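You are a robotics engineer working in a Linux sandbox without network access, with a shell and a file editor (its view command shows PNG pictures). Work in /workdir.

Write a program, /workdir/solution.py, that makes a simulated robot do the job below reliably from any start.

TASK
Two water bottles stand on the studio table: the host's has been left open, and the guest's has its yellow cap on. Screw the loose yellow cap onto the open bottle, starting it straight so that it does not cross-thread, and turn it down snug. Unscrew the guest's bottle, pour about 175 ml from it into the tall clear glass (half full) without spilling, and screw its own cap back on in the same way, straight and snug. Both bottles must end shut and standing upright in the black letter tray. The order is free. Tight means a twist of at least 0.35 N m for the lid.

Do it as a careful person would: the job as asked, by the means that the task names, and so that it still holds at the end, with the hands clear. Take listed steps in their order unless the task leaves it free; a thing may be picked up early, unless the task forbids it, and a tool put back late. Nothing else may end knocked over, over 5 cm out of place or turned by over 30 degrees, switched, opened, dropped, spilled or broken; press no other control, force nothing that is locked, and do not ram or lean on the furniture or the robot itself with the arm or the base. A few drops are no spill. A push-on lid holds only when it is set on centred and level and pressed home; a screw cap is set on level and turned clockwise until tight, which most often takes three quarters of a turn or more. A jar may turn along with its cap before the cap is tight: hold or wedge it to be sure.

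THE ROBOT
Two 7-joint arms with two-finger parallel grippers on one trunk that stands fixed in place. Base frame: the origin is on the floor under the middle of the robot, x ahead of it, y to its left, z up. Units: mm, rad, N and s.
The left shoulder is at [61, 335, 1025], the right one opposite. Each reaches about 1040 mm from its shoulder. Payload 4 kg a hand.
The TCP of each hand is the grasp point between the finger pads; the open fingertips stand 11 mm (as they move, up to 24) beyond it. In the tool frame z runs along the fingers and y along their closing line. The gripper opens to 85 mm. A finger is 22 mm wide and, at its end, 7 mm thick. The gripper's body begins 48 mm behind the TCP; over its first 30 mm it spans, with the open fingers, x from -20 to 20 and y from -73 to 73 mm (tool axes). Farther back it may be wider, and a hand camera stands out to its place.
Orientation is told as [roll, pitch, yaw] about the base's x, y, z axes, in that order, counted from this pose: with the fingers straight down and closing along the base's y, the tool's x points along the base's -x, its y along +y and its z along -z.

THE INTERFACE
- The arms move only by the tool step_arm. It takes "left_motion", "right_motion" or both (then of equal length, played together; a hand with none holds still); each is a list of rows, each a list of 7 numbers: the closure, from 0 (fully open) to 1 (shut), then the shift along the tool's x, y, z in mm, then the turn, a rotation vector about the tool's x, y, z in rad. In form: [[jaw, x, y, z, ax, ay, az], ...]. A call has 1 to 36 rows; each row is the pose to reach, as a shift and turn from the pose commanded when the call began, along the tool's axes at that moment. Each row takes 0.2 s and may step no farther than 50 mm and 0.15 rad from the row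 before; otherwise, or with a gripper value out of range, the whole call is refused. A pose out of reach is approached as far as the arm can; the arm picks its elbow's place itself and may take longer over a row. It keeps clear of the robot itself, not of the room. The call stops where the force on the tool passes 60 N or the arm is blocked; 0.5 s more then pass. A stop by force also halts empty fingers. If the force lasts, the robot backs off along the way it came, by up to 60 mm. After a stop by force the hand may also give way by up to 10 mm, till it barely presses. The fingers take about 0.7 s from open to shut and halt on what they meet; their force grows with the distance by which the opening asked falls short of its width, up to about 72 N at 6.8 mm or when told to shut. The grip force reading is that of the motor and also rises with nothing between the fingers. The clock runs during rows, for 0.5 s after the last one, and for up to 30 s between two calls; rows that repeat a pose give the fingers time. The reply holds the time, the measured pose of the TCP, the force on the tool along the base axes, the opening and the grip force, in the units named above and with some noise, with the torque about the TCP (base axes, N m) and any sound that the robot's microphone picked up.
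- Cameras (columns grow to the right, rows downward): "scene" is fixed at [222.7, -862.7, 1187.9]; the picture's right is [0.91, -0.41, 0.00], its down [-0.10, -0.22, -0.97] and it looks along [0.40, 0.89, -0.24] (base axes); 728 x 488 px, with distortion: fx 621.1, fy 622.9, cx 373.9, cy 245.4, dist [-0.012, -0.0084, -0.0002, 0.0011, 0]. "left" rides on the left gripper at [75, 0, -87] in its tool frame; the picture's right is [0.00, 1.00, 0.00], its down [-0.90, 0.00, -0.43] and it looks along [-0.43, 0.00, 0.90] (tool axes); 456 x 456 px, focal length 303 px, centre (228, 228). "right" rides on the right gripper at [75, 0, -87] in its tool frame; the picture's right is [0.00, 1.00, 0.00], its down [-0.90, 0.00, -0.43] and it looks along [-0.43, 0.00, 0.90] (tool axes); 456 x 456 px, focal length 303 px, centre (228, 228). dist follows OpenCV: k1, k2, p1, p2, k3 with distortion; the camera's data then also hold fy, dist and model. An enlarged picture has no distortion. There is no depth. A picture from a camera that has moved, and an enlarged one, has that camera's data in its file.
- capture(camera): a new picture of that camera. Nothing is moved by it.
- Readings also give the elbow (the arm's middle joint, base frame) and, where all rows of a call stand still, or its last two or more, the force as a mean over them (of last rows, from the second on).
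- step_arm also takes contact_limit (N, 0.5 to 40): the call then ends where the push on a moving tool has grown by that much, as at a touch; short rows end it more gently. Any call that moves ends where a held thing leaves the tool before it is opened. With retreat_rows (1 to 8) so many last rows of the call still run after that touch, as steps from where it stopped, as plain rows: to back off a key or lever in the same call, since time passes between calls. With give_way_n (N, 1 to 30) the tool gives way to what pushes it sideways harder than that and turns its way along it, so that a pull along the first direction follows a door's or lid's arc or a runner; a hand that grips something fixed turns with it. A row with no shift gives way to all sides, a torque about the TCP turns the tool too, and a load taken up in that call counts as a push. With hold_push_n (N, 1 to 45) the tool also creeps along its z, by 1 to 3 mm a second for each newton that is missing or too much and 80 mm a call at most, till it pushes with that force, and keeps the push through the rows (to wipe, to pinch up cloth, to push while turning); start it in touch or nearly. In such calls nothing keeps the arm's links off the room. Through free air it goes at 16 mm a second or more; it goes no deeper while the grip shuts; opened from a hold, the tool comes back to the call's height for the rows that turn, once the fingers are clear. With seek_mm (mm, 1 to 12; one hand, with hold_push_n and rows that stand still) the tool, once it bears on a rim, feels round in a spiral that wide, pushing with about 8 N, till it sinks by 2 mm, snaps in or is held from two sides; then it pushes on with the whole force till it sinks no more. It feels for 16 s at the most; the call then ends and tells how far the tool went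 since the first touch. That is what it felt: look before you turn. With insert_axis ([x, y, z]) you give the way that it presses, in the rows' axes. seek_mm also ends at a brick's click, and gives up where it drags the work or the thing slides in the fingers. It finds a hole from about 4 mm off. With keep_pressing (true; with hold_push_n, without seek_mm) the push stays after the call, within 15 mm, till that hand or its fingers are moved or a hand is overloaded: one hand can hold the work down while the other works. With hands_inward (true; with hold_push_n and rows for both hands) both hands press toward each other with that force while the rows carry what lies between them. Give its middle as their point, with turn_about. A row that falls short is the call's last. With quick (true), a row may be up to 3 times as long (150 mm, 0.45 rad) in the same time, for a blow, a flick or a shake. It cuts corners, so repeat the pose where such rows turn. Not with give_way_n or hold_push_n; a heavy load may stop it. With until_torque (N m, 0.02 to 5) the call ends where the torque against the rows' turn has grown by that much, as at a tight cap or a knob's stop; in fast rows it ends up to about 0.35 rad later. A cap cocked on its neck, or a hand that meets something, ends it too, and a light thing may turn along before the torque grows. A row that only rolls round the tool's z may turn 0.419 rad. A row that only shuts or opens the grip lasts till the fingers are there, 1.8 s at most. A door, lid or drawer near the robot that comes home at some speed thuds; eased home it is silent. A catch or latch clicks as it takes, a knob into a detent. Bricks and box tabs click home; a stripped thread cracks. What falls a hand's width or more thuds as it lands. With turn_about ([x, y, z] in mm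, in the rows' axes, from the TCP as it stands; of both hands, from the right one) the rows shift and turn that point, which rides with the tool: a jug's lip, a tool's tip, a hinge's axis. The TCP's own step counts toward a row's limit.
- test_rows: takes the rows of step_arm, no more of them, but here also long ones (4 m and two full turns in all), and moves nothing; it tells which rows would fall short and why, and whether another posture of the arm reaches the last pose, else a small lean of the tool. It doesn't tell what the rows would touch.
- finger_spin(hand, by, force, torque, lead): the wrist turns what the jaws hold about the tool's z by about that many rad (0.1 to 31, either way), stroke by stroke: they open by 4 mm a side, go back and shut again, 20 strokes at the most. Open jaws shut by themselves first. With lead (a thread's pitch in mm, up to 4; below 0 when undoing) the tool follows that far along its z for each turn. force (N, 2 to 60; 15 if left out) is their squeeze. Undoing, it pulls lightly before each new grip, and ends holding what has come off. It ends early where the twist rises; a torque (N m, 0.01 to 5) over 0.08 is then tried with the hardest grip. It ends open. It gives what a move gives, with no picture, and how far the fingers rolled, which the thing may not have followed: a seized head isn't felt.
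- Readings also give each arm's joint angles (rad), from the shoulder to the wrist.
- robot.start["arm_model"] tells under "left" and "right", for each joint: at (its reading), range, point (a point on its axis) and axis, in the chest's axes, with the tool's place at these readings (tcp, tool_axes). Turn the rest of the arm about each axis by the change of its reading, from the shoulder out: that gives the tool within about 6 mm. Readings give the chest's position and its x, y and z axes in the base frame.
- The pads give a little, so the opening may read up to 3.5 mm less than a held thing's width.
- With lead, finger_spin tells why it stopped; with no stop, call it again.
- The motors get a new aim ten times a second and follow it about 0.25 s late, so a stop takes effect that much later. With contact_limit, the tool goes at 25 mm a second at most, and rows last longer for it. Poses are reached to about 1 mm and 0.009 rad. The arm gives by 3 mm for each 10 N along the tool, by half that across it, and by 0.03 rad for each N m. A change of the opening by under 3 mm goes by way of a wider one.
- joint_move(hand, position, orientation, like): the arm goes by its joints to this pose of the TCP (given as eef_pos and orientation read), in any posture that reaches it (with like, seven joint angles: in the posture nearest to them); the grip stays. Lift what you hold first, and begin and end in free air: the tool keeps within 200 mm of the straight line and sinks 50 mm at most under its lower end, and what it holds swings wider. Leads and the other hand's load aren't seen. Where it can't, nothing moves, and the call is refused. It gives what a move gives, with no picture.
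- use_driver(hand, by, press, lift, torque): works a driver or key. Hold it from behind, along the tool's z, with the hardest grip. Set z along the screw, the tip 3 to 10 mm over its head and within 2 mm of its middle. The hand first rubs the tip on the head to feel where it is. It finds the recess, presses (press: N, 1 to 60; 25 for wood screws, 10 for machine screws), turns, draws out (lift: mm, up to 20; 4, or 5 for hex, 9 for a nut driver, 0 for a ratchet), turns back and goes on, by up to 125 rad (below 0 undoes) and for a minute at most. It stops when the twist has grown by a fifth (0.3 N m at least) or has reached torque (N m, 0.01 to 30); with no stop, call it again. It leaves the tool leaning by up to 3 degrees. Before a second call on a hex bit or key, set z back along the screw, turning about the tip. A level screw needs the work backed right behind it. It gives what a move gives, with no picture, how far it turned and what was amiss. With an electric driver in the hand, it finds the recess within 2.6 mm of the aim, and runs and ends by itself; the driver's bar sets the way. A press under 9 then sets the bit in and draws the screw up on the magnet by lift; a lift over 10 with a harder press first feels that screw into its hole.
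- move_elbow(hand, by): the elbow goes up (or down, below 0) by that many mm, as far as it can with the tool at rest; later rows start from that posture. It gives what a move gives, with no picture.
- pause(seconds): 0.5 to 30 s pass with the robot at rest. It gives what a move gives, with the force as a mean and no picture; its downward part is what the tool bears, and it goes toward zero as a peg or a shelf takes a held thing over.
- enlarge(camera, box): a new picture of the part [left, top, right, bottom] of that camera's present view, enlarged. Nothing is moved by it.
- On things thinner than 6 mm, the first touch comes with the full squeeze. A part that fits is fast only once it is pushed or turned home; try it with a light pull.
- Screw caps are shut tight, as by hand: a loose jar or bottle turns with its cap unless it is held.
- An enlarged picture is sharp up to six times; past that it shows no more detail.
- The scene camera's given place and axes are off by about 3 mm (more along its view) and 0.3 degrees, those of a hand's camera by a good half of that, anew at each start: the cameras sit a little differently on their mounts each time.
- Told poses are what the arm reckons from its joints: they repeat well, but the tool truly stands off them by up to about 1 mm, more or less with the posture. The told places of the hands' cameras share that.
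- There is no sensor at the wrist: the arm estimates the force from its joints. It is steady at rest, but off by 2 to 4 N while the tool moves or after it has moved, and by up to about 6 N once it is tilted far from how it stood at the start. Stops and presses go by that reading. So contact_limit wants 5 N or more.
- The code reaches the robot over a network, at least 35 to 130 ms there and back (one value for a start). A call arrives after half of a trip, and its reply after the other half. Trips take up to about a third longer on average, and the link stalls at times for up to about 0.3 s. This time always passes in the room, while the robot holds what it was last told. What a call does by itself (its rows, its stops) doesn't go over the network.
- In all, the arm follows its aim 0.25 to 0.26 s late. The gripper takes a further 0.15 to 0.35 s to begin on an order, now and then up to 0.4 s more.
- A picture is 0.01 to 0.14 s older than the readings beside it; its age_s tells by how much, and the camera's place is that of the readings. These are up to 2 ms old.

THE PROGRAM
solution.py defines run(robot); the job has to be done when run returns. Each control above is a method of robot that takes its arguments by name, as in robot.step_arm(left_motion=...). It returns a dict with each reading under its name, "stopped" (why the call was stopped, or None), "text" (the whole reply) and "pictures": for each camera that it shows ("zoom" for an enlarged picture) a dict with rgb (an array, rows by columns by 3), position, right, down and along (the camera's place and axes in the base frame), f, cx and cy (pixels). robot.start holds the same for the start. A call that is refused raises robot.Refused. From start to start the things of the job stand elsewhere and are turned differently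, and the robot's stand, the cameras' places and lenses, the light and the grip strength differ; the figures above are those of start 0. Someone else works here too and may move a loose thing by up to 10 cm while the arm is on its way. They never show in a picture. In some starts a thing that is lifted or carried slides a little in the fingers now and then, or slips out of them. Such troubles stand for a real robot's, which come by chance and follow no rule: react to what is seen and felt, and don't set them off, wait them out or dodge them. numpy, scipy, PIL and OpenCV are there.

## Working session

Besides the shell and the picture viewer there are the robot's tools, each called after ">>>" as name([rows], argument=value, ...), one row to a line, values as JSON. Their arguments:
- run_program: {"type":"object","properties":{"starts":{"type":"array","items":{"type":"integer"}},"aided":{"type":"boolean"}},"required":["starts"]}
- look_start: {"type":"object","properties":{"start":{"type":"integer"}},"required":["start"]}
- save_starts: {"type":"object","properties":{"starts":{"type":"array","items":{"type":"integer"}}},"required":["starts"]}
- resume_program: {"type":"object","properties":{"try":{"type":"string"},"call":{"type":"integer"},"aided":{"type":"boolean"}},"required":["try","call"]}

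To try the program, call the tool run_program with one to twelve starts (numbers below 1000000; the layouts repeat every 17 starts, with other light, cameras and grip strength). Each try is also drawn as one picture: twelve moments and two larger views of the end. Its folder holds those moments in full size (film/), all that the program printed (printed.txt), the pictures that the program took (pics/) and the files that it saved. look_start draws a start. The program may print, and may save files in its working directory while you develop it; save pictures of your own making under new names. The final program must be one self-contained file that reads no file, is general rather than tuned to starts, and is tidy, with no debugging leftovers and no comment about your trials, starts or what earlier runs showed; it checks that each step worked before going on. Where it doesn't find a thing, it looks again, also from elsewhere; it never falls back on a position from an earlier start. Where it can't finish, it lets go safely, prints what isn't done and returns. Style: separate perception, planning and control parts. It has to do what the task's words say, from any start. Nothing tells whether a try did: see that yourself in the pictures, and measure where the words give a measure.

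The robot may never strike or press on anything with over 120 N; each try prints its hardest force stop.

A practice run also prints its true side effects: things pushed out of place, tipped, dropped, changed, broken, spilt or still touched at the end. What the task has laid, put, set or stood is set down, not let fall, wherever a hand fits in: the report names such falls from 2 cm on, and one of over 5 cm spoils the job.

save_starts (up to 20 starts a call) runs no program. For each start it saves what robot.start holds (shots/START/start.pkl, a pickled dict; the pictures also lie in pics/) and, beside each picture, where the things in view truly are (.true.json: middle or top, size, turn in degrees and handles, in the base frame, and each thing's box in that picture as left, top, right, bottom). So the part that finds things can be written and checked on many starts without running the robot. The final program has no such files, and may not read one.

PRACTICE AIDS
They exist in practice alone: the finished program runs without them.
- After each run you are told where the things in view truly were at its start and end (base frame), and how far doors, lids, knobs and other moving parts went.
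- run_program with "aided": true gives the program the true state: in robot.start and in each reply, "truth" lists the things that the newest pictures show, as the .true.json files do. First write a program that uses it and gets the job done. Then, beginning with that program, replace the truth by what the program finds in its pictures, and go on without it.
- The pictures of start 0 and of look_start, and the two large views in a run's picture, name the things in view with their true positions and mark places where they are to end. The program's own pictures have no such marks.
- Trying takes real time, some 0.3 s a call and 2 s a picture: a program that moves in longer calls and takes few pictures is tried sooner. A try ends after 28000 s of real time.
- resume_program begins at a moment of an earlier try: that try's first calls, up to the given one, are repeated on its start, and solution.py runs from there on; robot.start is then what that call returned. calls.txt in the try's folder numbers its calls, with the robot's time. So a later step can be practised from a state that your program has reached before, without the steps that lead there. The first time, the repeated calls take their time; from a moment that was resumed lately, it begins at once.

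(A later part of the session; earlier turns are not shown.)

View /tmp/m0.png

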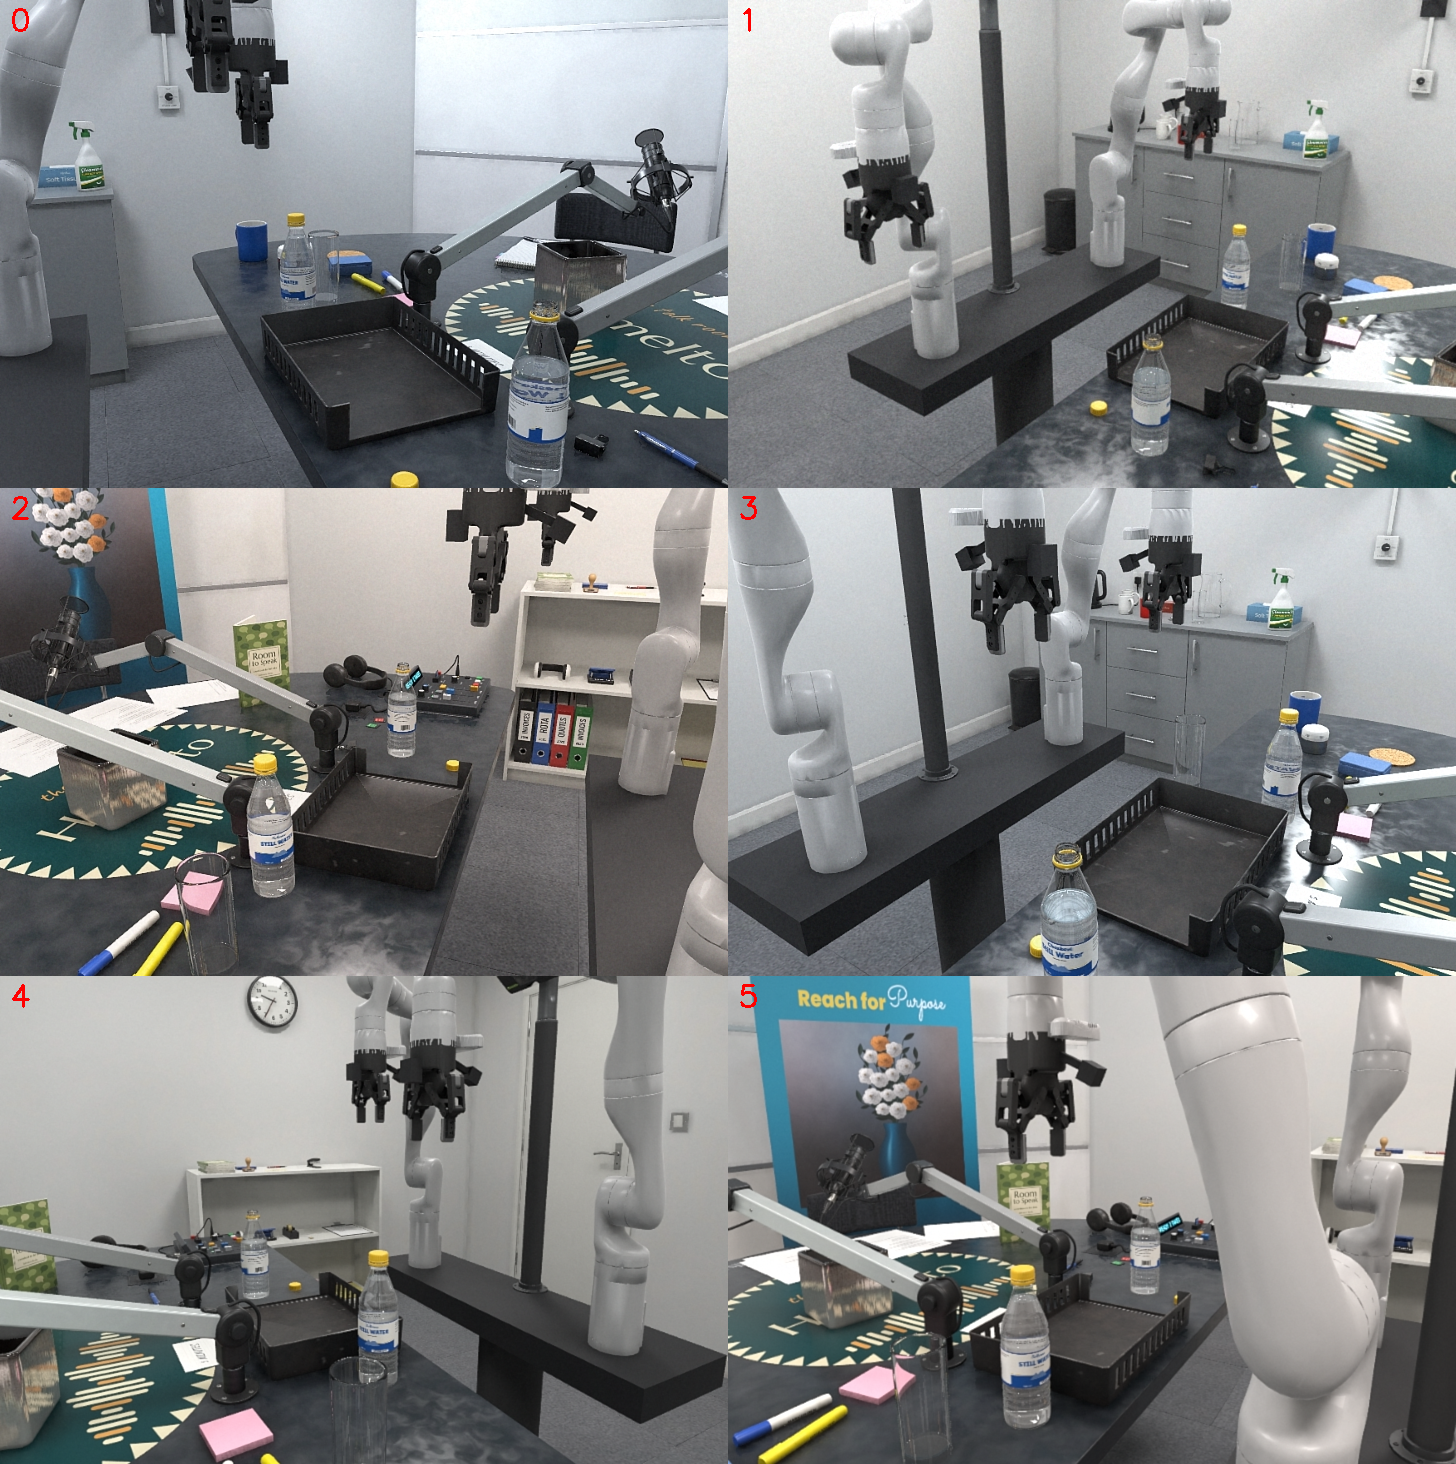

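View /tmp/m1.png

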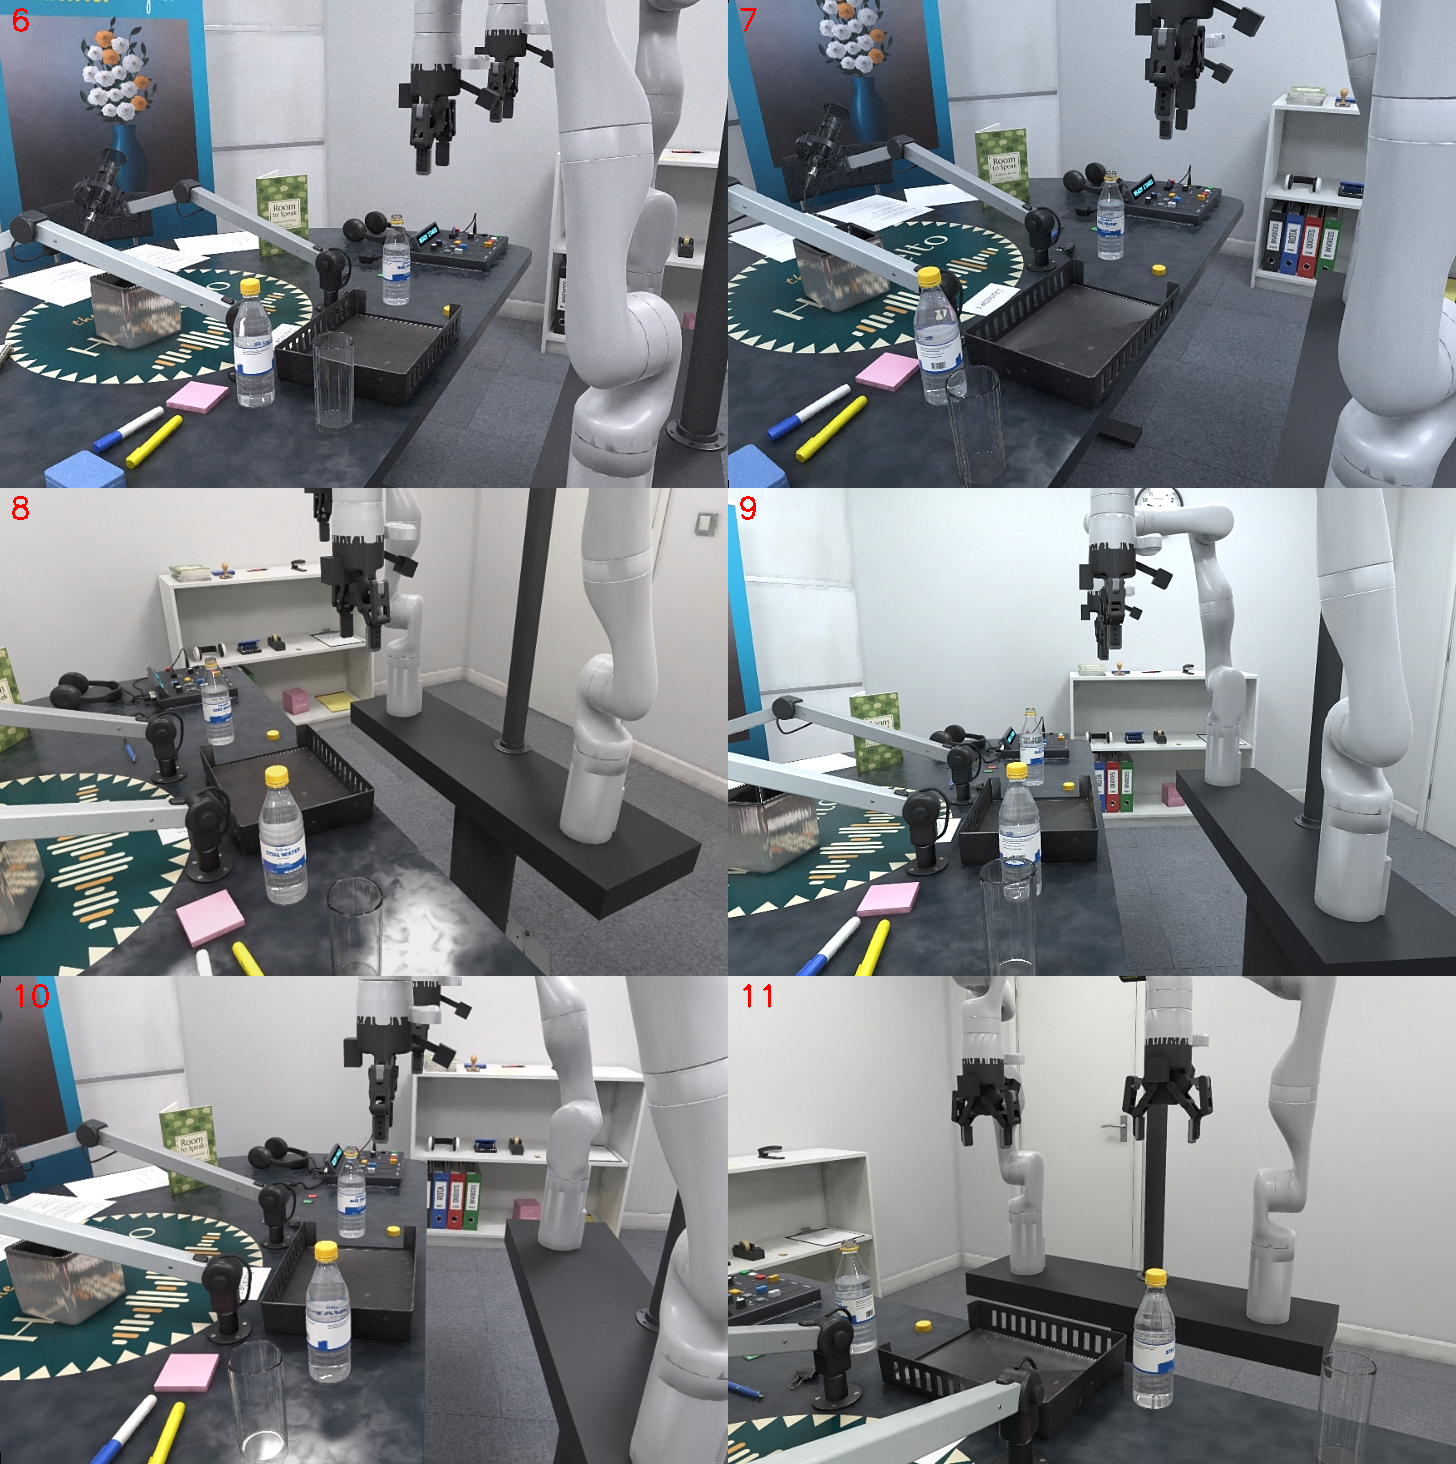

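View /tmp/m2.png

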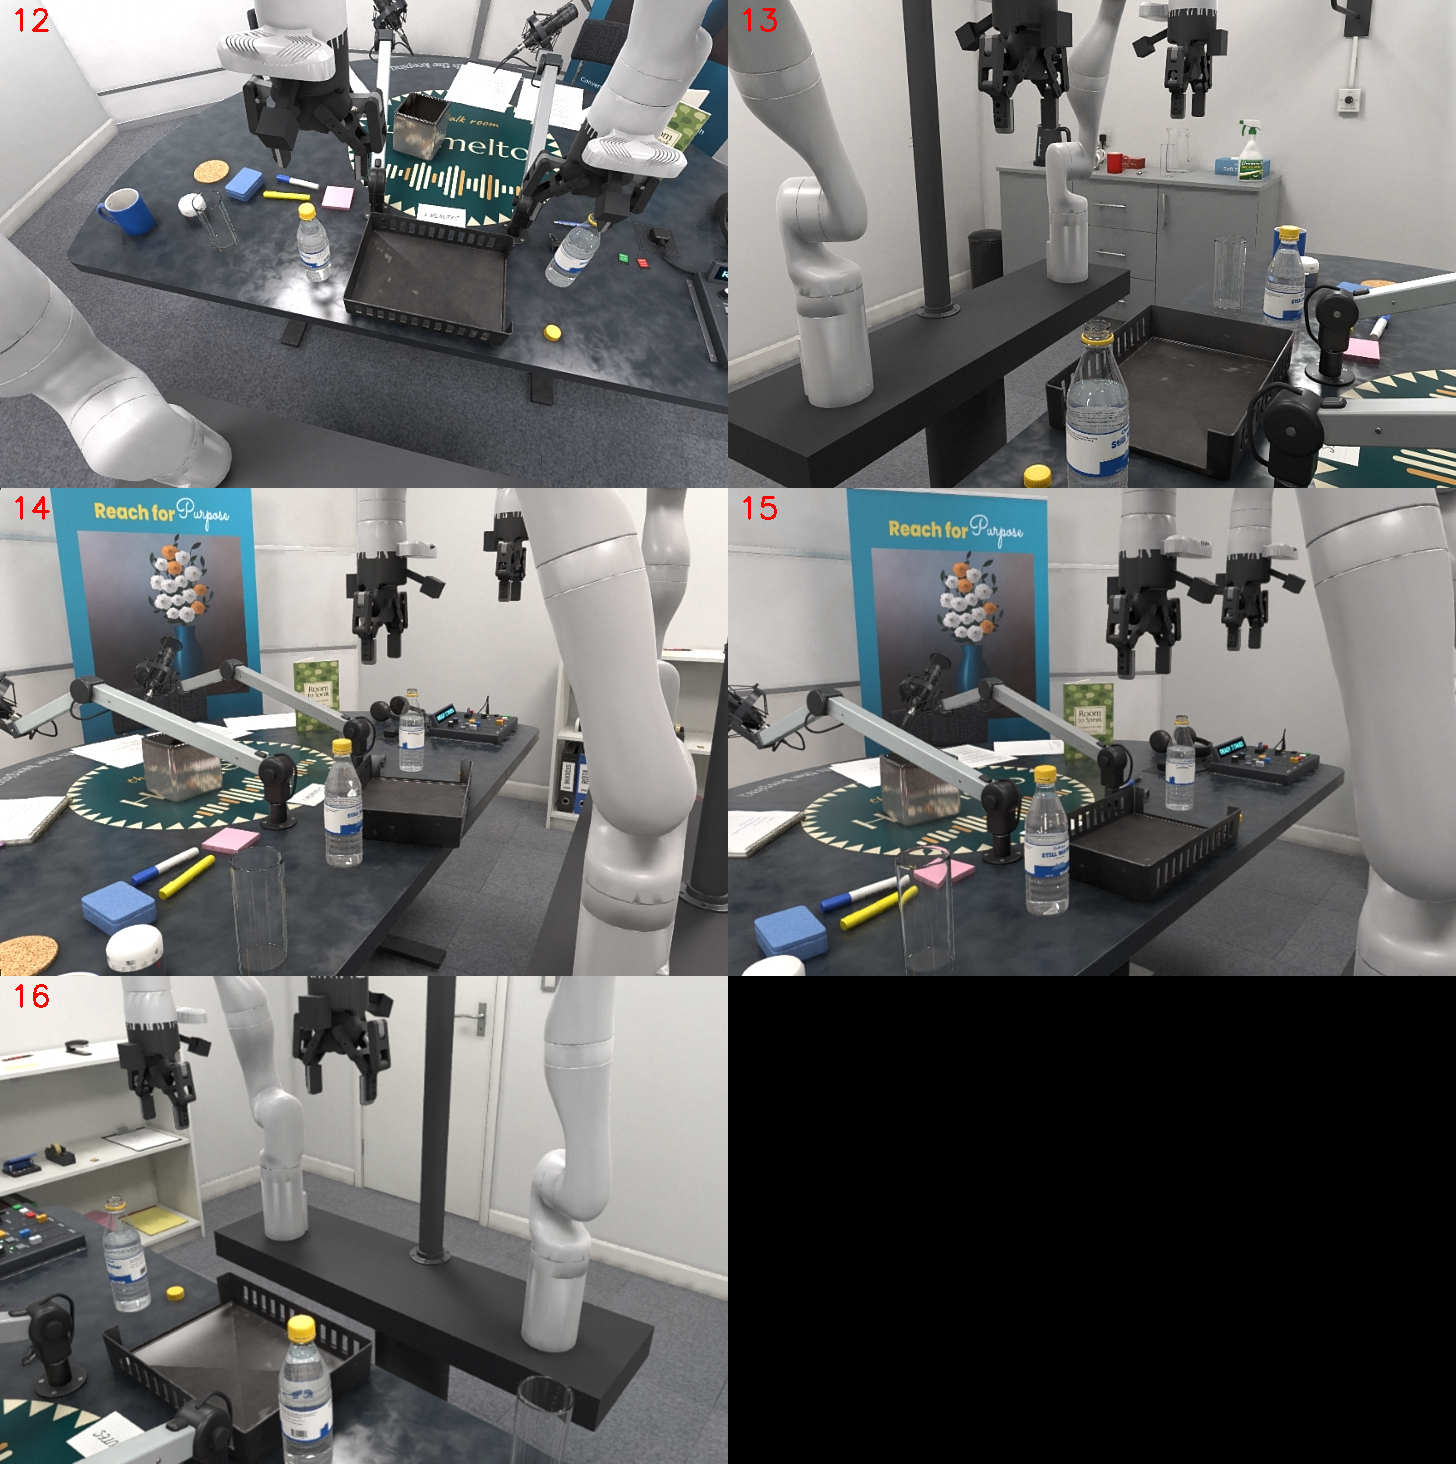

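```bash
mkdir -p /workdir/dev && cd /workdir && cat > solution.py <<'E'
import time, pickle, json
import numpy as np
from scipy.spatial.transform import Rotation as Rot
R0=np.diag([-1.,1,-1])
def pose(r,h):
    return np.array(r[h+'_eef_pos'],float), Rot.from_euler('xyz',r[h+'_orientation']).as_matrix()@R0
def rows_to(p0,Ra,p1,Rb,jaw,step=40,astep=0.13):
    d=Ra.T@(p1-p0); rv=Rot.from_matrix(Ra.T@Rb).as_rotvec()
    n=int(max(1,np.ceil(np.linalg.norm(d)/step),np.ceil(np.linalg.norm(rv)/astep)))
    return [[jaw,*map(float,d*k/n),*map(float,rv*k/n)] for k in range(1,n+1)]
def run(robot):
    print([a for a in dir(robot) if not a.startswith('_')])
    print(robot.start.get('truth'))
    cur={h:pose(robot.start,h) for h in ('left','right')}
    def go(h,p,R,jaw=0):
        t=time.time()
        r=robot.step_arm(**{h+'_motion':rows_to(*cur[h],np.array(p,float),R,jaw)})
        cur[h]=(np.array(p,float),R)
        print('go',h,p,'wall',time.time()-t, r['stopped'], type(r['pictures']), list(r['pictures'].keys()))
        return r
    def cap(c):
        t=time.time(); r=robot.capture(camera=c); print('cap wall',time.time()-t, list(r.keys())); print(r['text']); print(r.get('truth')); return r
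    r=go('left',[520,330,1150],R0); print(r['text']); print(r.get('truth'))
    cap('left')
    r=go('right',[560,-330,1150],R0)
    cap('right')
    t=time.time(); r=robot.enlarge(camera='right',box=[178,178,278,278]); print('enl',time.time()-t,r['text'],{k:(v.shape if k=='rgb' else v) for k,v in r['pictures']['zoom'].items()})
    t=time.time(); r=robot.enlarge(camera='scene',box=[490,295,590,487]); print('enl',time.time()-t,r['text'],{k:(v.shape if k=='rgb' else v) for k,v in r['pictures']['zoom'].items()})
    t=time.time(); r=robot.enlarge(camera='scene',box=[260,200,360,320]); print('enl',time.time()-t,r['text'],{k:(v.shape if k=='rgb' else v) for k,v in r['pictures']['zoom'].items()})
    t=time.time(); r=robot.pause(seconds=5); print('pause',time.time()-t,r['text'])
    r=robot.test_rows(left_motion=[[0,0,0,0,0,0,1.0],[0,-600,0,0,0,0,1.0]]); print(r)
E
```

```text
(no output)
```

>>> run_program(starts=[0], aided=true)

```text
start 0: the program ran to its end; ended at 11 s after 9 calls; force stops 0; side effects: none; picture: runs/002_start0/film.png
truly, at the start (base frame, mm): water bottle middle [648.0, -359.0, 856.0], turned 138.0 degrees; letter tray middle [570.0, -50.0, 782.0], turned 0.0 degrees; water bottle middle [537.0, 204.0, 856.0], turned -65.0 degrees; tall glass middle [626.0, 311.0, 825.0], turned 60.0 degrees; lid middle [537.0, 204.0, 960.0], turned -65.0 degrees; guest boom swivel middle [754.0, 121.0, 847.0], turned to -0.0 degrees (shut 0.0, open 40.0)
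truly, at the end (base frame, mm): water bottle middle [648.0, -359.0, 856.0], turned 138.0 degrees; letter tray middle [570.0, -50.0, 782.0], turned 0.0 degrees; water bottle middle [537.0, 204.0, 856.0], turned -65.0 degrees; tall glass middle [626.0, 311.0, 825.0], turned 60.0 degrees; lid middle [537.0, 204.0, 960.0], turned -65.0 degrees; host boom swivel middle [764.0, -237.0, 847.0], turned to -0.0 degrees (shut 0.0, open 40.0); lid middle [500.0, -320.0, 756.0], turned -90.0 degrees; binder clip middle [760.0, -340.0, 758.0], turned -70.0 degrees; guest boom swivel middle [754.0, 121.0, 847.0], turned to -0.0 degrees (shut 0.0, open 40.0); dial middle [630.0, 580.0, 798.0], turned to 0.0 degrees (shut 0.0, open 355.0)
truly, parts that move: guest boom swivel turns from 0 (shut) to 40 (open) degrees: -0 at the start, -0 to -0 on the way, -0 at the end; dial turns from 0 (shut) to 355 (open) degrees: 0 at the start, 0 to 0 on the way, 0 at the end; host boom swivel turns from 0 (shut) to 40 (open) degrees: -0 at the start, -0 to -0 on the way, -0 at the end
, 0.15, 0.06]
left_grip_width: 85.2
left_grip_force: 0.1
left_joint angles: [-0.206, 0.382, -0.346, 1.07, 0.129, 1.71, 3.042]
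left_elbow: [211.0, 367.2, 1415.9]
right_eef_pos: [559.9, -329.0, 1150.6]
right_orientation: [0.0, 0.0, 0.0]
right_ft_force: [-0.1, -1.5, 0.4]
right_mean force: [0.03, -1.49, 0.48]
right_moment: [0.39, -0.03, -0.06]
right_grip_width: 85.2
right_grip_force: 0.1
right_joint angles: [-0.131, 0.489, -0.271, 0.897, 0.129, 1.77, 3.058]
right_elbow: [254.0, -361.0, 1396.9]
chest position: [-0.0, 0.0, 1024.7]
chest axes: [[1.0, 0.0, 0.0], [0.0, 1.0, 0.0], [0.0, 0.0, 1.0]]
{'stopped': None, 'text': 'left hand would fall short: row 1, 2 (row 1: joint 6, 7 at its end (1 is at the shoulder); short by 1.0 mm and 0.367 rad; no clear posture reaches the last pose from here)', 'left hand would fall short': 'row 1, 2 (row 1: joint 6, 7 at its end (1 is at the shoulder); short by 1.0 mm and 0.367 rad; no clear posture reaches the last pose from here)', 'truth': [{'name': 'water bottle', 'centre': [648.0, -359.0, 856.0], 'size': [64.0, 64.0, 213.0], 'yaw': 138.0, 'tilt': 0, 'foot_top_z': [750.0, 963.0]}, {'name': 'letter tray', 'centre': [570.0, -50.0, 782.0], 'size': [255.0, 345.0, 65.0], 'yaw': 0.0, 'tilt': 0, 'foot_top_z': [750.0, 815.0]}, {'name': 'water bottle', 'centre': [537.0, 204.0, 856.0], 'size': [64.0, 64.0, 213.0], 'yaw': -65.0, 'tilt': 0, 'foot_top_z': [750.0, 963.0]}, {'name': 'tall glass', 'centre': [626.0, 311.0, 825.0], 'size': [64.0, 62.0, 150.0], 'yaw': 60.0, 'tilt': 0, 'foot_top_z': [750.0, 900.0]}, {'name': 'lid', 'centre': [537.0, 204.0, 960.0], 'size': [32.0, 32.0, 13.0], 'yaw': -65.0, 'tilt': 0, 'foot_top_z': [953.0, 966.0]}, {'name': 'host boom swivel', 'centre': [764.0, -237.0, 847.0], 'moves': 'turns', 'axis': [0.0, 0.0, 1.0], 'pivot': [765.0, -238.0, 750.0], 'now': -0.0, 'shut_open': [0.0, 40.0]}, {'name': 'lid', 'centre': [500.0, -320.0, 756.0], 'size': [32.0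, 32.0, 13.0], 'yaw': -90.0, 'tilt': 0, 'foot_top_z': [750.0, 763.0]}, {'name': 'binder clip', 'centre': [760.0, -340.0, 758.0], 'size': [32.0, 53.0, 17.0], 'yaw': -70.0, 'tilt': 0, 'foot_top_z': [750.0, 767.0]}, {'name': 'guest boom swivel', 'centre': [754.0, 121.0, 847.0], 'moves': 'turns', 'axis': [0.0, 0.0, 1.0], 'pivot': [755.0, 120.0, 750.0], 'now': -0.0, 'shut_open': [0.0, 40.0]}, {'name': 'dial', 'centre': [630.0, 580.0, 798.0], 'moves': 'turns', 'axis': [0.0, 0.0, -1.0], 'pivot': [630.0, 580.0, 789.0], 'now': 0.0, 'shut_open': [0.0, 355.0]}], 'pictures': {}}
```

```bash
cd /workdir; ls -R runs/002_start0; cat runs/002_start0/calls.txt; cut -c1-400 runs/002_start0/printed.txt | grep -v -E '^(left|right|chest)' 
```

```text
runs/002_start0:
calls.txt
film
film.png
pics
printed.txt
solution.py

runs/002_start0/film:
00_0s.png
01_0s.png
02_5s.png
03_5s.png
04_5s.png
05_5s.png
06_11s.png
07_11s.png
08_11s.png
09_11s.png
10_11s.png
11_11s.png

runs/002_start0/pics:
000_left.json
000_left.png
000_right.json
000_right.png
000_scene.json
000_scene.png
002_left.json
002_left.png
004_right.json
004_right.png
005_zoom.json
005_zoom.png
006_zoom.json
006_zoom.png
008_zoom.json
008_zoom.png
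1 1.8 s step_arm
2 1.9 s capture
3 4.7 s step_arm
4 4.9 s capture
5 5.0 s enlarge
6 5.1 s enlarge
7 5.3 s enlarge
8 10.9 s pause
9 11.0 s test_rows
['Refused', 'start']
[{'name': 'water bottle', 'centre': [648.0, -359.0, 856.0], 'size': [64.0, 64.0, 213.0], 'yaw': 138.0, 'tilt': 0, 'foot_top_z': [750.0, 963.0]}, {'name': 'letter tray', 'centre': [570.0, -50.0, 782.0], 'size': [255.0, 345.0, 65.0], 'yaw': 0.0, 'tilt': 0, 'foot_top_z': [750.0, 815.0]}, {'name': 'water bottle', 'centre': [537.0, 204.0, 856.0], 'size': [64.0, 64.0, 213.0], 'yaw': -65.0, 'tilt': 0, 'f
go left [520, 330, 1150] wall 2.7102909088134766 None <class 'dict'> []
time: 1.8
[{'name': 'water bottle', 'centre': [648.0, -359.0, 856.0], 'size': [64.0, 64.0, 213.0], 'yaw': 138.0, 'tilt': 0, 'foot_top_z': [750.0, 963.0]}, {'name': 'letter tray', 'centre': [570.0, -50.0, 782.0], 'size': [255.0, 345.0, 65.0], 'yaw': 0.0, 'tilt': 0, 'foot_top_z': [750.0, 815.0]}, {'name': 'water bottle', 'centre': [537.0, 204.0, 856.0], 'size': [64.0, 64.0, 213.0], 'yaw': -65.0, 'tilt': 0, 'f
cap wall 1.1100711822509766 ['stopped', 'text', 'taken', 'truth', 'pictures']
taken
[{'name': 'water bottle', 'centre': [648.0, -359.0, 856.0], 'size': [64.0, 64.0, 213.0], 'yaw': 138.0, 'tilt': 0, 'foot_top_z': [750.0, 963.0]}, {'name': 'letter tray', 'centre': [570.0, -50.0, 782.0], 'size': [255.0, 345.0, 65.0], 'yaw': 0.0, 'tilt': 0, 'foot_top_z': [750.0, 815.0]}, {'name': 'water bottle', 'centre': [537.0, 204.0, 856.0], 'size': [64.0, 64.0, 213.0], 'yaw': -65.0, 'tilt': 0, 'f
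go right [560, -330, 1150] wall 3.9049458503723145 None <class 'dict'> []
cap wall 1.2548134326934814 ['stopped', 'text', 'taken', 'truth', 'pictures']
taken
[{'name': 'water bottle', 'centre': [648.0, -359.0, 856.0], 'size': [64.0, 64.0, 213.0], 'yaw': 138.0, 'tilt': 0, 'foot_top_z': [750.0, 963.0]}, {'name': 'letter tray', 'centre': [570.0, -50.0, 782.0], 'size': [255.0, 345.0, 65.0], 'yaw': 0.0, 'tilt': 0, 'foot_top_z': [750.0, 815.0]}, {'name': 'water bottle', 'centre': [537.0, 204.0, 856.0], 'size': [64.0, 64.0, 213.0], 'yaw': -65.0, 'tilt': 0, 'f
enl 0.9962968826293945 4.56 times; it has an f, cx and cy of its own {'position': array([ 484.7, -330.1, 1238.3]), 'right': array([-8.e-04,  1.e+00,  4.e-04]), 'down': array([9.030e-01, 6.000e-04, 4.298e-01]), 'along': array([ 4.298e-01,  7.000e-04, -9.030e-01]), 'f': 1381.9, 'cx': 228.0, 'cy': 228.0, 'age_s': 0.046, 'rgb': (456, 456, 3)}
enl 1.8567469120025635 2.52 times; it has an f, cx and cy of its own {'position': array([ 222.7, -862.7, 1187.9]), 'right': array([ 0.9128, -0.4083,  0.    ]), 'down': array([-0.0999, -0.2233, -0.9696]), 'along': array([ 0.3959,  0.8851, -0.2447]), 'f': 1568.0, 'cx': -56.0, 'cy': -125.0, 'age_s': 0.048, 'rgb': (485, 728, 3)}
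enl 1.8659920692443848 4.05 times; it has an f, cx and cy of its own {'position': array([ 222.7, -862.7, 1187.9]), 'right': array([ 0.9128, -0.4083,  0.    ]), 'down': array([-0.0999, -0.2233, -0.9696]), 'along': array([ 0.3959,  0.8851, -0.2447]), 'f': 2516.4, 'cx': 623.1, 'cy': 183.6, 'age_s': 0.022, 'rgb': (485, 728, 3)}
pause 7.479481220245361 time: 10.9
{'stopped': None, 'text': 'left hand would fall short: row 1, 2 (row 1: joint 6, 7 at its end (1 is at the shoulder); short by 1.0 mm and 0.367 rad; no clear posture reaches the last pose from here)', 'left hand would fall short': 'row 1, 2 (row 1: joint 6, 7 at its end (1 is at the shoulder); short by 1.0 mm and 0.367 rad; no clear posture reaches the last pose from here)', 'truth': [{'name': 'wa
```

```bash
cd /workdir; cat > dev/mont.py <<'E'
import sys,cv2,numpy as np
def mont(files,cols=3,h=456,out='/tmp/m.png',label=True):
    ims=[]
    for f in files:
        i=cv2.imread(f) if isinstance(f,str) else f
        s=h/i.shape[0]; i=cv2.resize(i,None,fx=s,fy=s,interpolation=cv2.INTER_AREA if s<1 else cv2.INTER_CUBIC)
        if label and isinstance(f,str): cv2.putText(i,f.split('/')[-1][:-4],(4,14),0,0.45,(0,255,0),1)
        ims.append(i)
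    rows=[np.hstack(ims[k:k+cols]) for k in range(0,len(ims),cols)]
    W=max(r.shape[1] for r in rows)
    cv2.imwrite(out,np.vstack([np.pad(r,((0,0),(0,W-r.shape[1]),(0,0))) for r in rows]))
if __name__=='__main__':
    mont(sys.argv[3:],int(sys.argv[1]),int(sys.argv[2]))
E
P=runs/002_start0/pics; python3 dev/mont.py 3 456 $P/002_left.png $P/004_right.png $P/005_zoom.png $P/006_zoom.png $P/008_zoom.png
```

```text
(no output)
```

View /tmp/m.png

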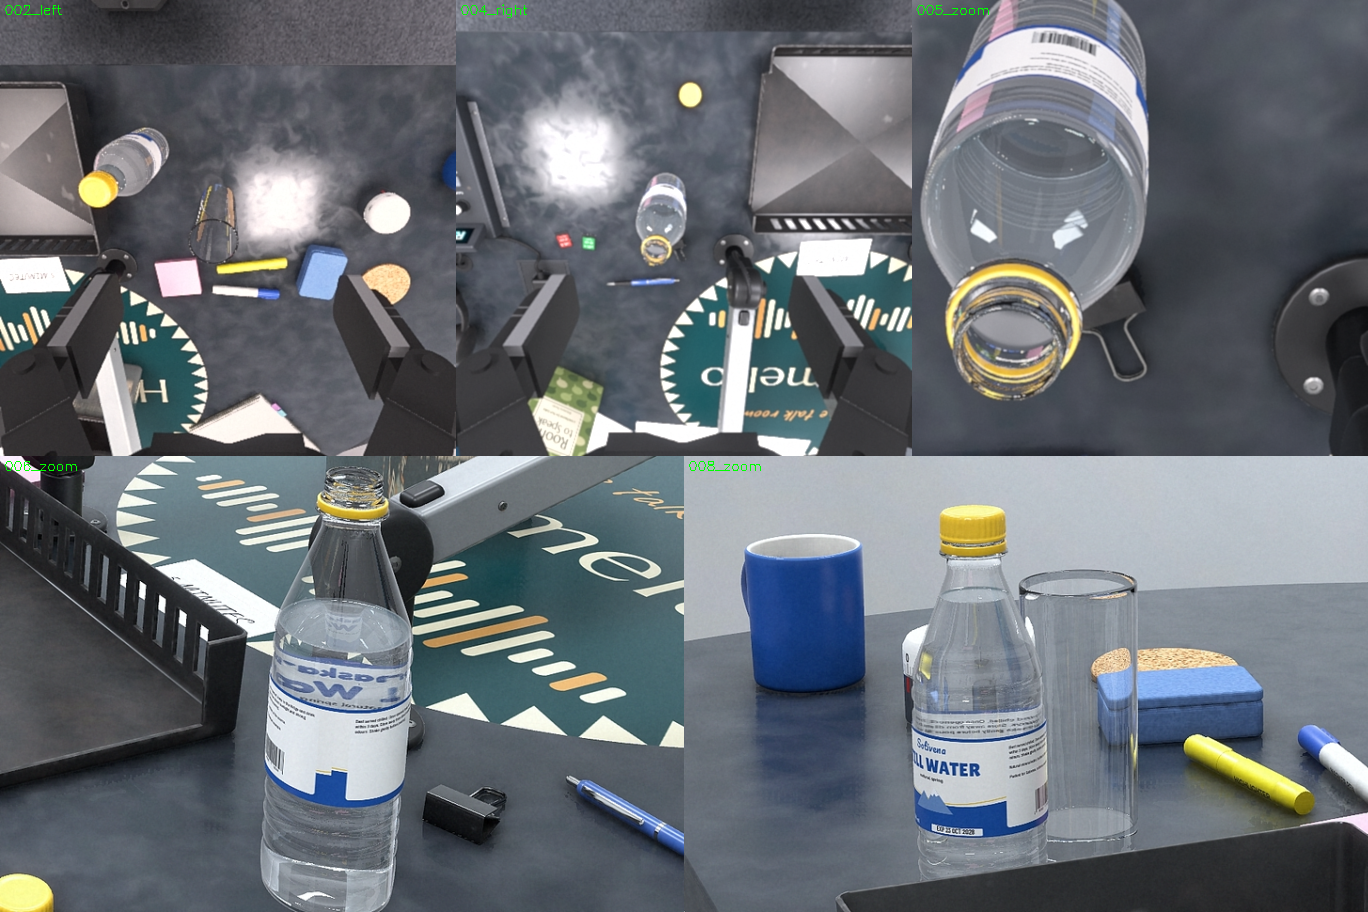

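```bash
cd /workdir; cat > dev/kin.py <<'E'
import numpy as np, pickle
from scipy.spatial.transform import Rotation as Rot
R0=np.diag([-1.,1,-1])
def rot(axis,a):
    x,y,z=axis; c,s=np.cos(a),np.sin(a); C=1-c
    return np.array([[c+x*x*C,x*y*C-z*s,x*z*C+y*s],[y*x*C+z*s,c+y*y*C,y*z*C-x*s],[z*x*C-y*s,z*y*C+x*s,c+z*z*C]])
class Kin:
    def __init__(s,start,h):
        m=start['arm_model'][h]; C=np.array(start['chest axes']).T; c=np.array(start['chest position'])
        s.at=np.array(m['at']); s.rng=np.array(m['range'])
        s.pt=np.array(m['point'])@C.T+c; ax=np.array(m['axis'])@C.T; s.ax=ax/np.linalg.norm(ax,axis=1)[:,None]
        s.p=C@np.array(m['tcp'])+c; s.R=Rot.from_matrix(C@np.array(m['tool_axes']).T).as_matrix()
    def fk(s,q):
        R=np.eye(3); t=np.zeros(3); P=[];A=[]
        for i in range(7):
            P.append(R@s.pt[i]+t); A.append(R@s.ax[i])
            r=rot(s.ax[i],q[i]-s.at[i]); t=t+R@(s.pt[i]-r@s.pt[i]); R=R@r
        return R@s.p+t,R@s.R,np.array(P),np.array(A)
    def ik(s,p,R,q0,it=80,margin=0.08,bias=None):
        q=np.array(q0,float)
        for k in range(it):
            pp,RR,P,A=s.fk(q)
            e=np.r_[(p-pp)/300,Rot.from_matrix(R@RR.T).as_rotvec()]
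            if np.linalg.norm(e)<1e-3 and (bias is None or k>25): break
            J=np.vstack([np.cross(A,pp-P).T/300,A.T])
            Ji=J.T@np.linalg.inv(J@J.T+2e-3*np.eye(6))
            dq=Ji@e
            if bias is not None and k<25: dq+=(np.eye(7)-Ji@J)@(0.3*(bias-q))
            dq*=min(1,0.4/np.abs(dq).max())
            q=np.clip(q+dq,s.rng[:,0]+margin,s.rng[:,1]-margin)
        return q,np.linalg.norm(e)
def side(yaw,pitch=0):
    z=np.array([np.cos(yaw)*np.cos(pitch),np.sin(yaw)*np.cos(pitch),-np.sin(pitch)])
    y=np.array([np.sin(yaw),-np.cos(yaw),0]); return np.column_stack([np.cross(y,z),y,z])
def top(yaw):
    x=np.array([np.cos(yaw),np.sin(yaw),0]); z=np.array([0,0,-1.]); return np.column_stack([x,np.cross(z,x),z])
E
cd dev; python3 -c "
from kin import *
np.set_printoptions(precision=2,suppress=True,linewidth=150)
for s in range(17):
    d=pickle.load(open(f'../shots/{s}/start.pkl','rb'))
    o=[]
    for h in ('left','right'):
        k=Kin(d,h); p,R,P,A=k.fk(np.zeros(7)); o.append((np.array(d[h+'_joint angles']),np.round(np.diag(A@np.array([[0,0,1],[0,1,0]]*4)[:7].T))))
    print(s,*o[0],*o[1])
print(p,R,P)
d=pickle.load(open(f'../shots/0/start.pkl','rb'))
k=Kin(d,'left');print(k.fk([-0.206, 0.382, -0.346, 1.07, 0.129, 1.71, 3.042])[:2]); print(k.fk(np.zeros(7)))
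k=Kin(d,'right');print(k.fk([-0.131, 0.489, -0.271, 0.897, 0.129, 1.77, 3.058])[:2])
"
```

```text
0 [ 0.23  0.35 -0.43  1.26  0.14  1.57  2.5 ] [-1.  1.  1.  1.  1.  1.  1.] [ 0.51  0.03 -0.02  1.35  0.    1.76  2.61] [ 1.  1. -1.  1. -1.  1. -1.]
1 [-0.01  0.27 -0.6   1.26  0.15  1.66  2.58] [-1.  1.  1.  1.  1.  1.  1.] [-0.84  0.08 -0.02  1.56  0.    1.5  -2.32] [ 1.  1. -1.  1. -1.  1. -1.]
2 [ 0.59  0.1  -0.01  1.36  0.    1.68  2.54] [-1.  1.  1.  1.  1.  1.  1.] [-0.49  0.08  0.33  1.38 -0.03  1.68 -2.33] [ 1.  1. -1.  1. -1.  1. -1.]
3 [ 0.11  0.29 -0.48  1.34  0.13  1.54  2.56] [-1.  1.  1.  1.  1.  1.  1.] [-0.47  0.21 -0.99  1.41  0.18  1.61  2.64] [ 1.  1. -1.  1. -1.  1. -1.]
4 [-0.1   0.19 -0.56  1.36  0.1   1.62  2.69] [-1.  1.  1.  1.  1.  1.  1.] [ 0.49  0.09 -0.1   1.33  0.01  1.72  2.55] [ 1.  1. -1.  1. -1.  1. -1.]
5 [ 0.08  0.32 -0.57  1.31  0.17  1.55  2.51] [-1.  1.  1.  1.  1.  1.  1.] [ 1.4  -0.12  0.82  1.36  0.09  1.86  2.59] [ 1.  1. -1.  1. -1.  1. -1.]
6 [ 0.64  0.21 -0.06  1.26  0.01  1.67  2.45] [-1.  1.  1.  1.  1.  1.  1.] [ 0.62 -0.01  0.13  1.33  0.    1.82  2.66] [ 1.  1. -1.  1. -1.  1. -1.]
7 [ 0.56  0.1  -0.03  1.28  0.    1.77  2.56] [-1.  1.  1.  1.  1.  1.  1.] [ 0.05  0.32 -0.61  1.32  0.18  1.55  2.5 ] [ 1.  1. -1.  1. -1.  1. -1.]
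8 [ 0.07  0.29 -0.53  1.35  0.14  1.54  2.55] [-1.  1.  1.  1.  1.  1.  1.] [ 0.71 -0.03  0.24  1.3   0.01  1.87  2.67] [ 1.  1. -1.  1. -1.  1. -1.]
9 [ 0.06  0.2  -0.4   1.32  0.07  1.64  2.69] [-1.  1.  1.  1.  1.  1.  1.] [ 0.06  0.15 -0.33  1.49  0.05  1.5   2.76] [ 1.  1. -1.  1. -1.  1. -1.]
10 [ 0.18  0.35 -0.51  1.26  0.17  1.57  2.48] [-1.  1.  1.  1.  1.  1.  1.] [-0.55  0.28 -1.18  1.35  0.25  1.68  2.56] [ 1.  1. -1.  1. -1.  1. -1.]
11 [-0.34  0.19 -0.83  1.34  0.14  1.67  2.68] [-1.  1.  1.  1.  1.  1.  1.] [ 0.14  0.32 -0.5   1.23  0.15  1.64  2.52] [ 1.  1. -1.  1. -1.  1. -1.]
12 [ 0.5   0.07 -0.05  1.25  0.01  1.82  2.58] [-1.  1.  1.  1.  1.  1.  1.] [-0.04  0.27 -0.62  1.38  0.16  1.54  2.56] [ 1.  1. -1.  1. -1.  1. -1.]
13 [ 0.6   0.41  0.01  0.99 -0.01  1.74  2.55] [-1.  1.  1.  1.  1.  1.  1.] [ 2.09 -0.48  1.26  1.53  0.46  1.75  2.35] [ 1.  1. -1.  1. -1.  1. -1.]
14 [ 0.03  0.32 -0.63  1.33  0.19  1.55  2.5 ] [-1.  1.  1.  1.  1.  1.  1.] [ 0.47 -0.03 -0.    1.42  0.    1.76  2.67] [ 1.  1. -1.  1. -1.  1. -1.]
15 [ 0.04  0.28 -0.55  1.37  0.14  1.54  2.57] [-1.  1.  1.  1.  1.  1.  1.] [ 0.01  0.26 -0.57  1.31  0.14  1.6   2.58] [ 1.  1. -1.  1. -1.  1. -1.]
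16 [ 0.49  0.13 -0.14  1.25  0.02  1.76  2.52] [-1.  1.  1.  1.  1.  1.  1.] [-0.33  0.22 -0.84  1.48  0.17  1.52  2.63] [ 1.  1. -1.  1. -1.  1. -1.]
[  60.19 -328.8  2069.34] [[-1. -0.  0.]
 [ 0. -1. -0.]
 [ 0. -0.  1.]] [[  60.03 -330.01  896.3 ]
 [  60.06 -335.39 1024.7 ]
 [  60.04 -341.77 1235.06]
 [  60.07 -335.44 1445.49]
 [  60.17 -329.02 1653.93]
 [  60.1  -328.9  1759.84]
 [  60.16 -328.75 1927.34]]
(array([ 519.24,  330.09, 1150.6 ]), array([[-1., -0., -0.],
       [-0.,  1.,  0.],
       [ 0.,  0., -1.]]))
(array([  59.98,  328.64, 2069.29]), array([[-1., -0., -0.],
       [ 0., -1.,  0.],
       [-0.,  0.,  1.]]), array([[  60.07,  329.99,  896.3 ],
       [  60.06,  335.32, 1024.7 ],
       [  60.07,  341.76, 1235.13],
       [  60.05,  335.38, 1445.43],
       [  60.06,  329.  , 1653.93],
       [  60.01,  328.79, 1759.79],
       [  60.  ,  328.63, 1927.29]]), array([[ 0.,  0., -1.],
       [ 0.,  1.,  0.],
       [-0., -0.,  1.],
       [ 0.,  1.,  0.],
       [ 0.,  0.,  1.],
       [ 0.,  1., -0.],
       [-0.,  0.,  1.]]))
(array([ 559.85, -328.92, 1150.23]), array([[-1., -0., -0.],
       [-0.,  1., -0.],
       [ 0., -0., -1.]]))
```

```bash
cd /workdir; cat > dev/lib.py <<'E'
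import time, pickle, json
import numpy as np
from scipy.spatial.transform import Rotation as Rot
from kin import *
np.set_printoptions(precision=3,suppress=True,linewidth=170)
D=np.radians
def show(r,tag,hands=('left','right')):
    s=f"[{tag}] t={r.get('time')} stop={r['stopped']}"
    for h in hands:
        if h+'_eef_pos' in r:
            s+=f"\n   {h[0]} p={r[h+'_eef_pos']} o={r[h+'_orientation']} F={r.get(h+'_mean force',r[h+'_ft_force'])} M={r[h+'_moment']} w={r[h+'_grip_width']} g={r[h+'_grip_force']} q={r[h+'_joint angles']}"
    ex={k:v for k,v in r.items() if not k.startswith(('left_','right_','chest')) and k not in('stopped','text','time','truth','pictures')}
    if ex: s+=f"\n   EXTRA {ex}"
    print(s)
class Arm:
    def __init__(s,rob,h,st,ref):
        s.rob=rob; s.h=h; s.kin=Kin(ref,h); s.jaw=0; s.st=st
    @property
    def p(s): return np.array(s.st[s.h+'_eef_pos'],float)
    @property
    def R(s): return Rot.from_euler('xyz',s.st[s.h+'_orientation']).as_matrix()@R0
    @property
    def q(s): return np.array(s.st[s.h+'_joint angles'],float)
    def call(s,name,tag='',both=False,**kw):
        r=getattr(s.rob,name)(**kw); s.st.update(r); show(r,f'{s.h} {name} {tag}',('left','right') if both else (s.h,)); return r
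    def rows(s,rows,tag='',both=False,**kw):
        return s.call('step_arm',tag,both,**{s.h+'_motion':[[float(v) for v in r] for r in rows]},**kw)
    def follow(s,poses,tag='',**kw):
        p0,Ra=s.p,s.R
        for i in range(0,len(poses),36):
            ch=poses[i:i+36]
            r=s.rows([[s.jaw,*(Ra.T@(p-p0)),*Rot.from_matrix(Ra.T@R).as_rotvec()] for p,R in ch],tag,**kw)
            if r['stopped']: break
            p0,Ra=ch[-1]
        return r
    def move(s,p,R=None,step=40,astep=0.13,ease=False,**kw):
        p=np.array(p,float); p0,Ra=s.p,s.R
        if R is None: R=Ra
        rv=Rot.from_matrix(Ra.T@R).as_rotvec()
        n=int(max(1,np.ceil(max(np.linalg.norm(p-p0)/step,np.linalg.norm(rv)/astep)*(1.6 if ease else 1))))
        u=np.arange(1,n+1)/n
        if ease: u=(1-np.cos(np.pi*u))/2
        return s.follow([(p0+(p-p0)*k,Ra@Rot.from_rotvec(rv*k).as_matrix()) for k in u],**kw)
    def grip(s,jaw,n=1,**kw):
        s.jaw=jaw; return s.rows([[jaw,0,0,0,0,0,0]]*n,'grip',**kw)
    def jmove(s,p,R,q0=None):
        p=np.array(p,float); sh=s.kin.pt[1]; w=p-310*R[:,2]
        az=np.arctan2(w[1]-sh[1],w[0]-sh[0]); 
        b=np.array([az*s.kin.ax[0][2],0.5,0,1.5,0,1.0 if R[2,2]<-0.7 else -1,0]) if q0 is None else np.array(q0)
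        q,e=s.kin.ik(p,R,b,bias=b); print('ik',q,e)
        o=Rot.from_matrix(R@R0).as_euler('xyz')
        return s.call('joint_move',hand=s.h,position=list(map(float,p)),orientation=list(map(float,o)),like=list(map(float,q)))
def setup(robot):
    st=dict(robot.start); ref=robot.start if 'arm_model' in robot.start else pickle.load(open('/workdir/shots/0/start.pkl','rb'))
    return Arm(robot,'left',st,ref),Arm(robot,'right',st,ref),st
def tr(r,names=('water bottle','lid','tall glass')):
    for t in r.get('truth',[]):
        if t['name'] in names: print('     T',{k:v for k,v in t.items() if k not in('box','size')})
def project(pic,P):
    d=np.array(P,float)-pic['position']; z=d@pic['along']
    return np.stack([pic['cx']+pic['f']*(d@pic['right'])/z,pic['cy']+pic.get('fy',pic['f'])*(d@pic['down'])/z],-1),z
def zoom_at(robot,cam,pic,P,size):
    uv,z=project(pic,P); h=max(size/2*pic['f']/z,pic['rgb'].shape[0]/12)
    H,W=pic['rgb'].shape[:2]
    u=np.clip(uv[0],h,W-h); v=np.clip(uv[1],h,H-h)
    return robot.enlarge(camera=cam,box=[int(u-h),int(v-h),int(u+h),int(v+h)])
E
cat > solution.py <<'E'
import sys; sys.path.insert(0,'/workdir/dev')
from lib import *
def run(robot):
    L,R,st=setup(robot); sc=robot.start['pictures']['scene']
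    def cap(c):
        r=robot.capture(camera=c); tr(r); return r['pictures'][c]
    C=np.array([500,-320,750.]); H=np.array([648,-359,750.])
    R.jmove([450,-330,1100],top(0))
    cap('right')
    R.move(C+[0,0,120],top(0)); cap('right')
    R.grip(0.4)
    R.move(C+[0,0,26],top(0),step=25); cap('right')
    R.grip(0.66,2); cap('right')
    R.move(C+[0,0,150]); cap('right')
    R.move([480,-420,1080]); 
    yaw=D(-50); S=side(yaw,D(12)); h=np.array([np.cos(yaw),np.sin(yaw),0])
    G=H+[0,0,115]
    L.jmove(G-h*150+[0,0,200],S); cap('left')
    L.move(G-h*80,S); cap('left')
    L.move(G,S,step=20); cap('left')
    L.grip(0.29,2); cap('left'); cap('scene')
    R.move(H+[0,0,330],top(0)); cap('right')
    R.move(H+[0,0,255],top(0),both=True); cap('right'); cap('left')
    R.move(H+[0,0,243],top(0),both=True); cap('right'); cap('left'); zoom_at(robot,'scene',sc,H+[0,0,210],120); cap('scene')
    R.move(H+[0,0,222],top(0),step=1.5,contact_limit=6,both=True); cap('right'); cap('left'); zoom_at(robot,'scene',sc,H+[0,0,210],120)
E
```

```text
(no output)
```

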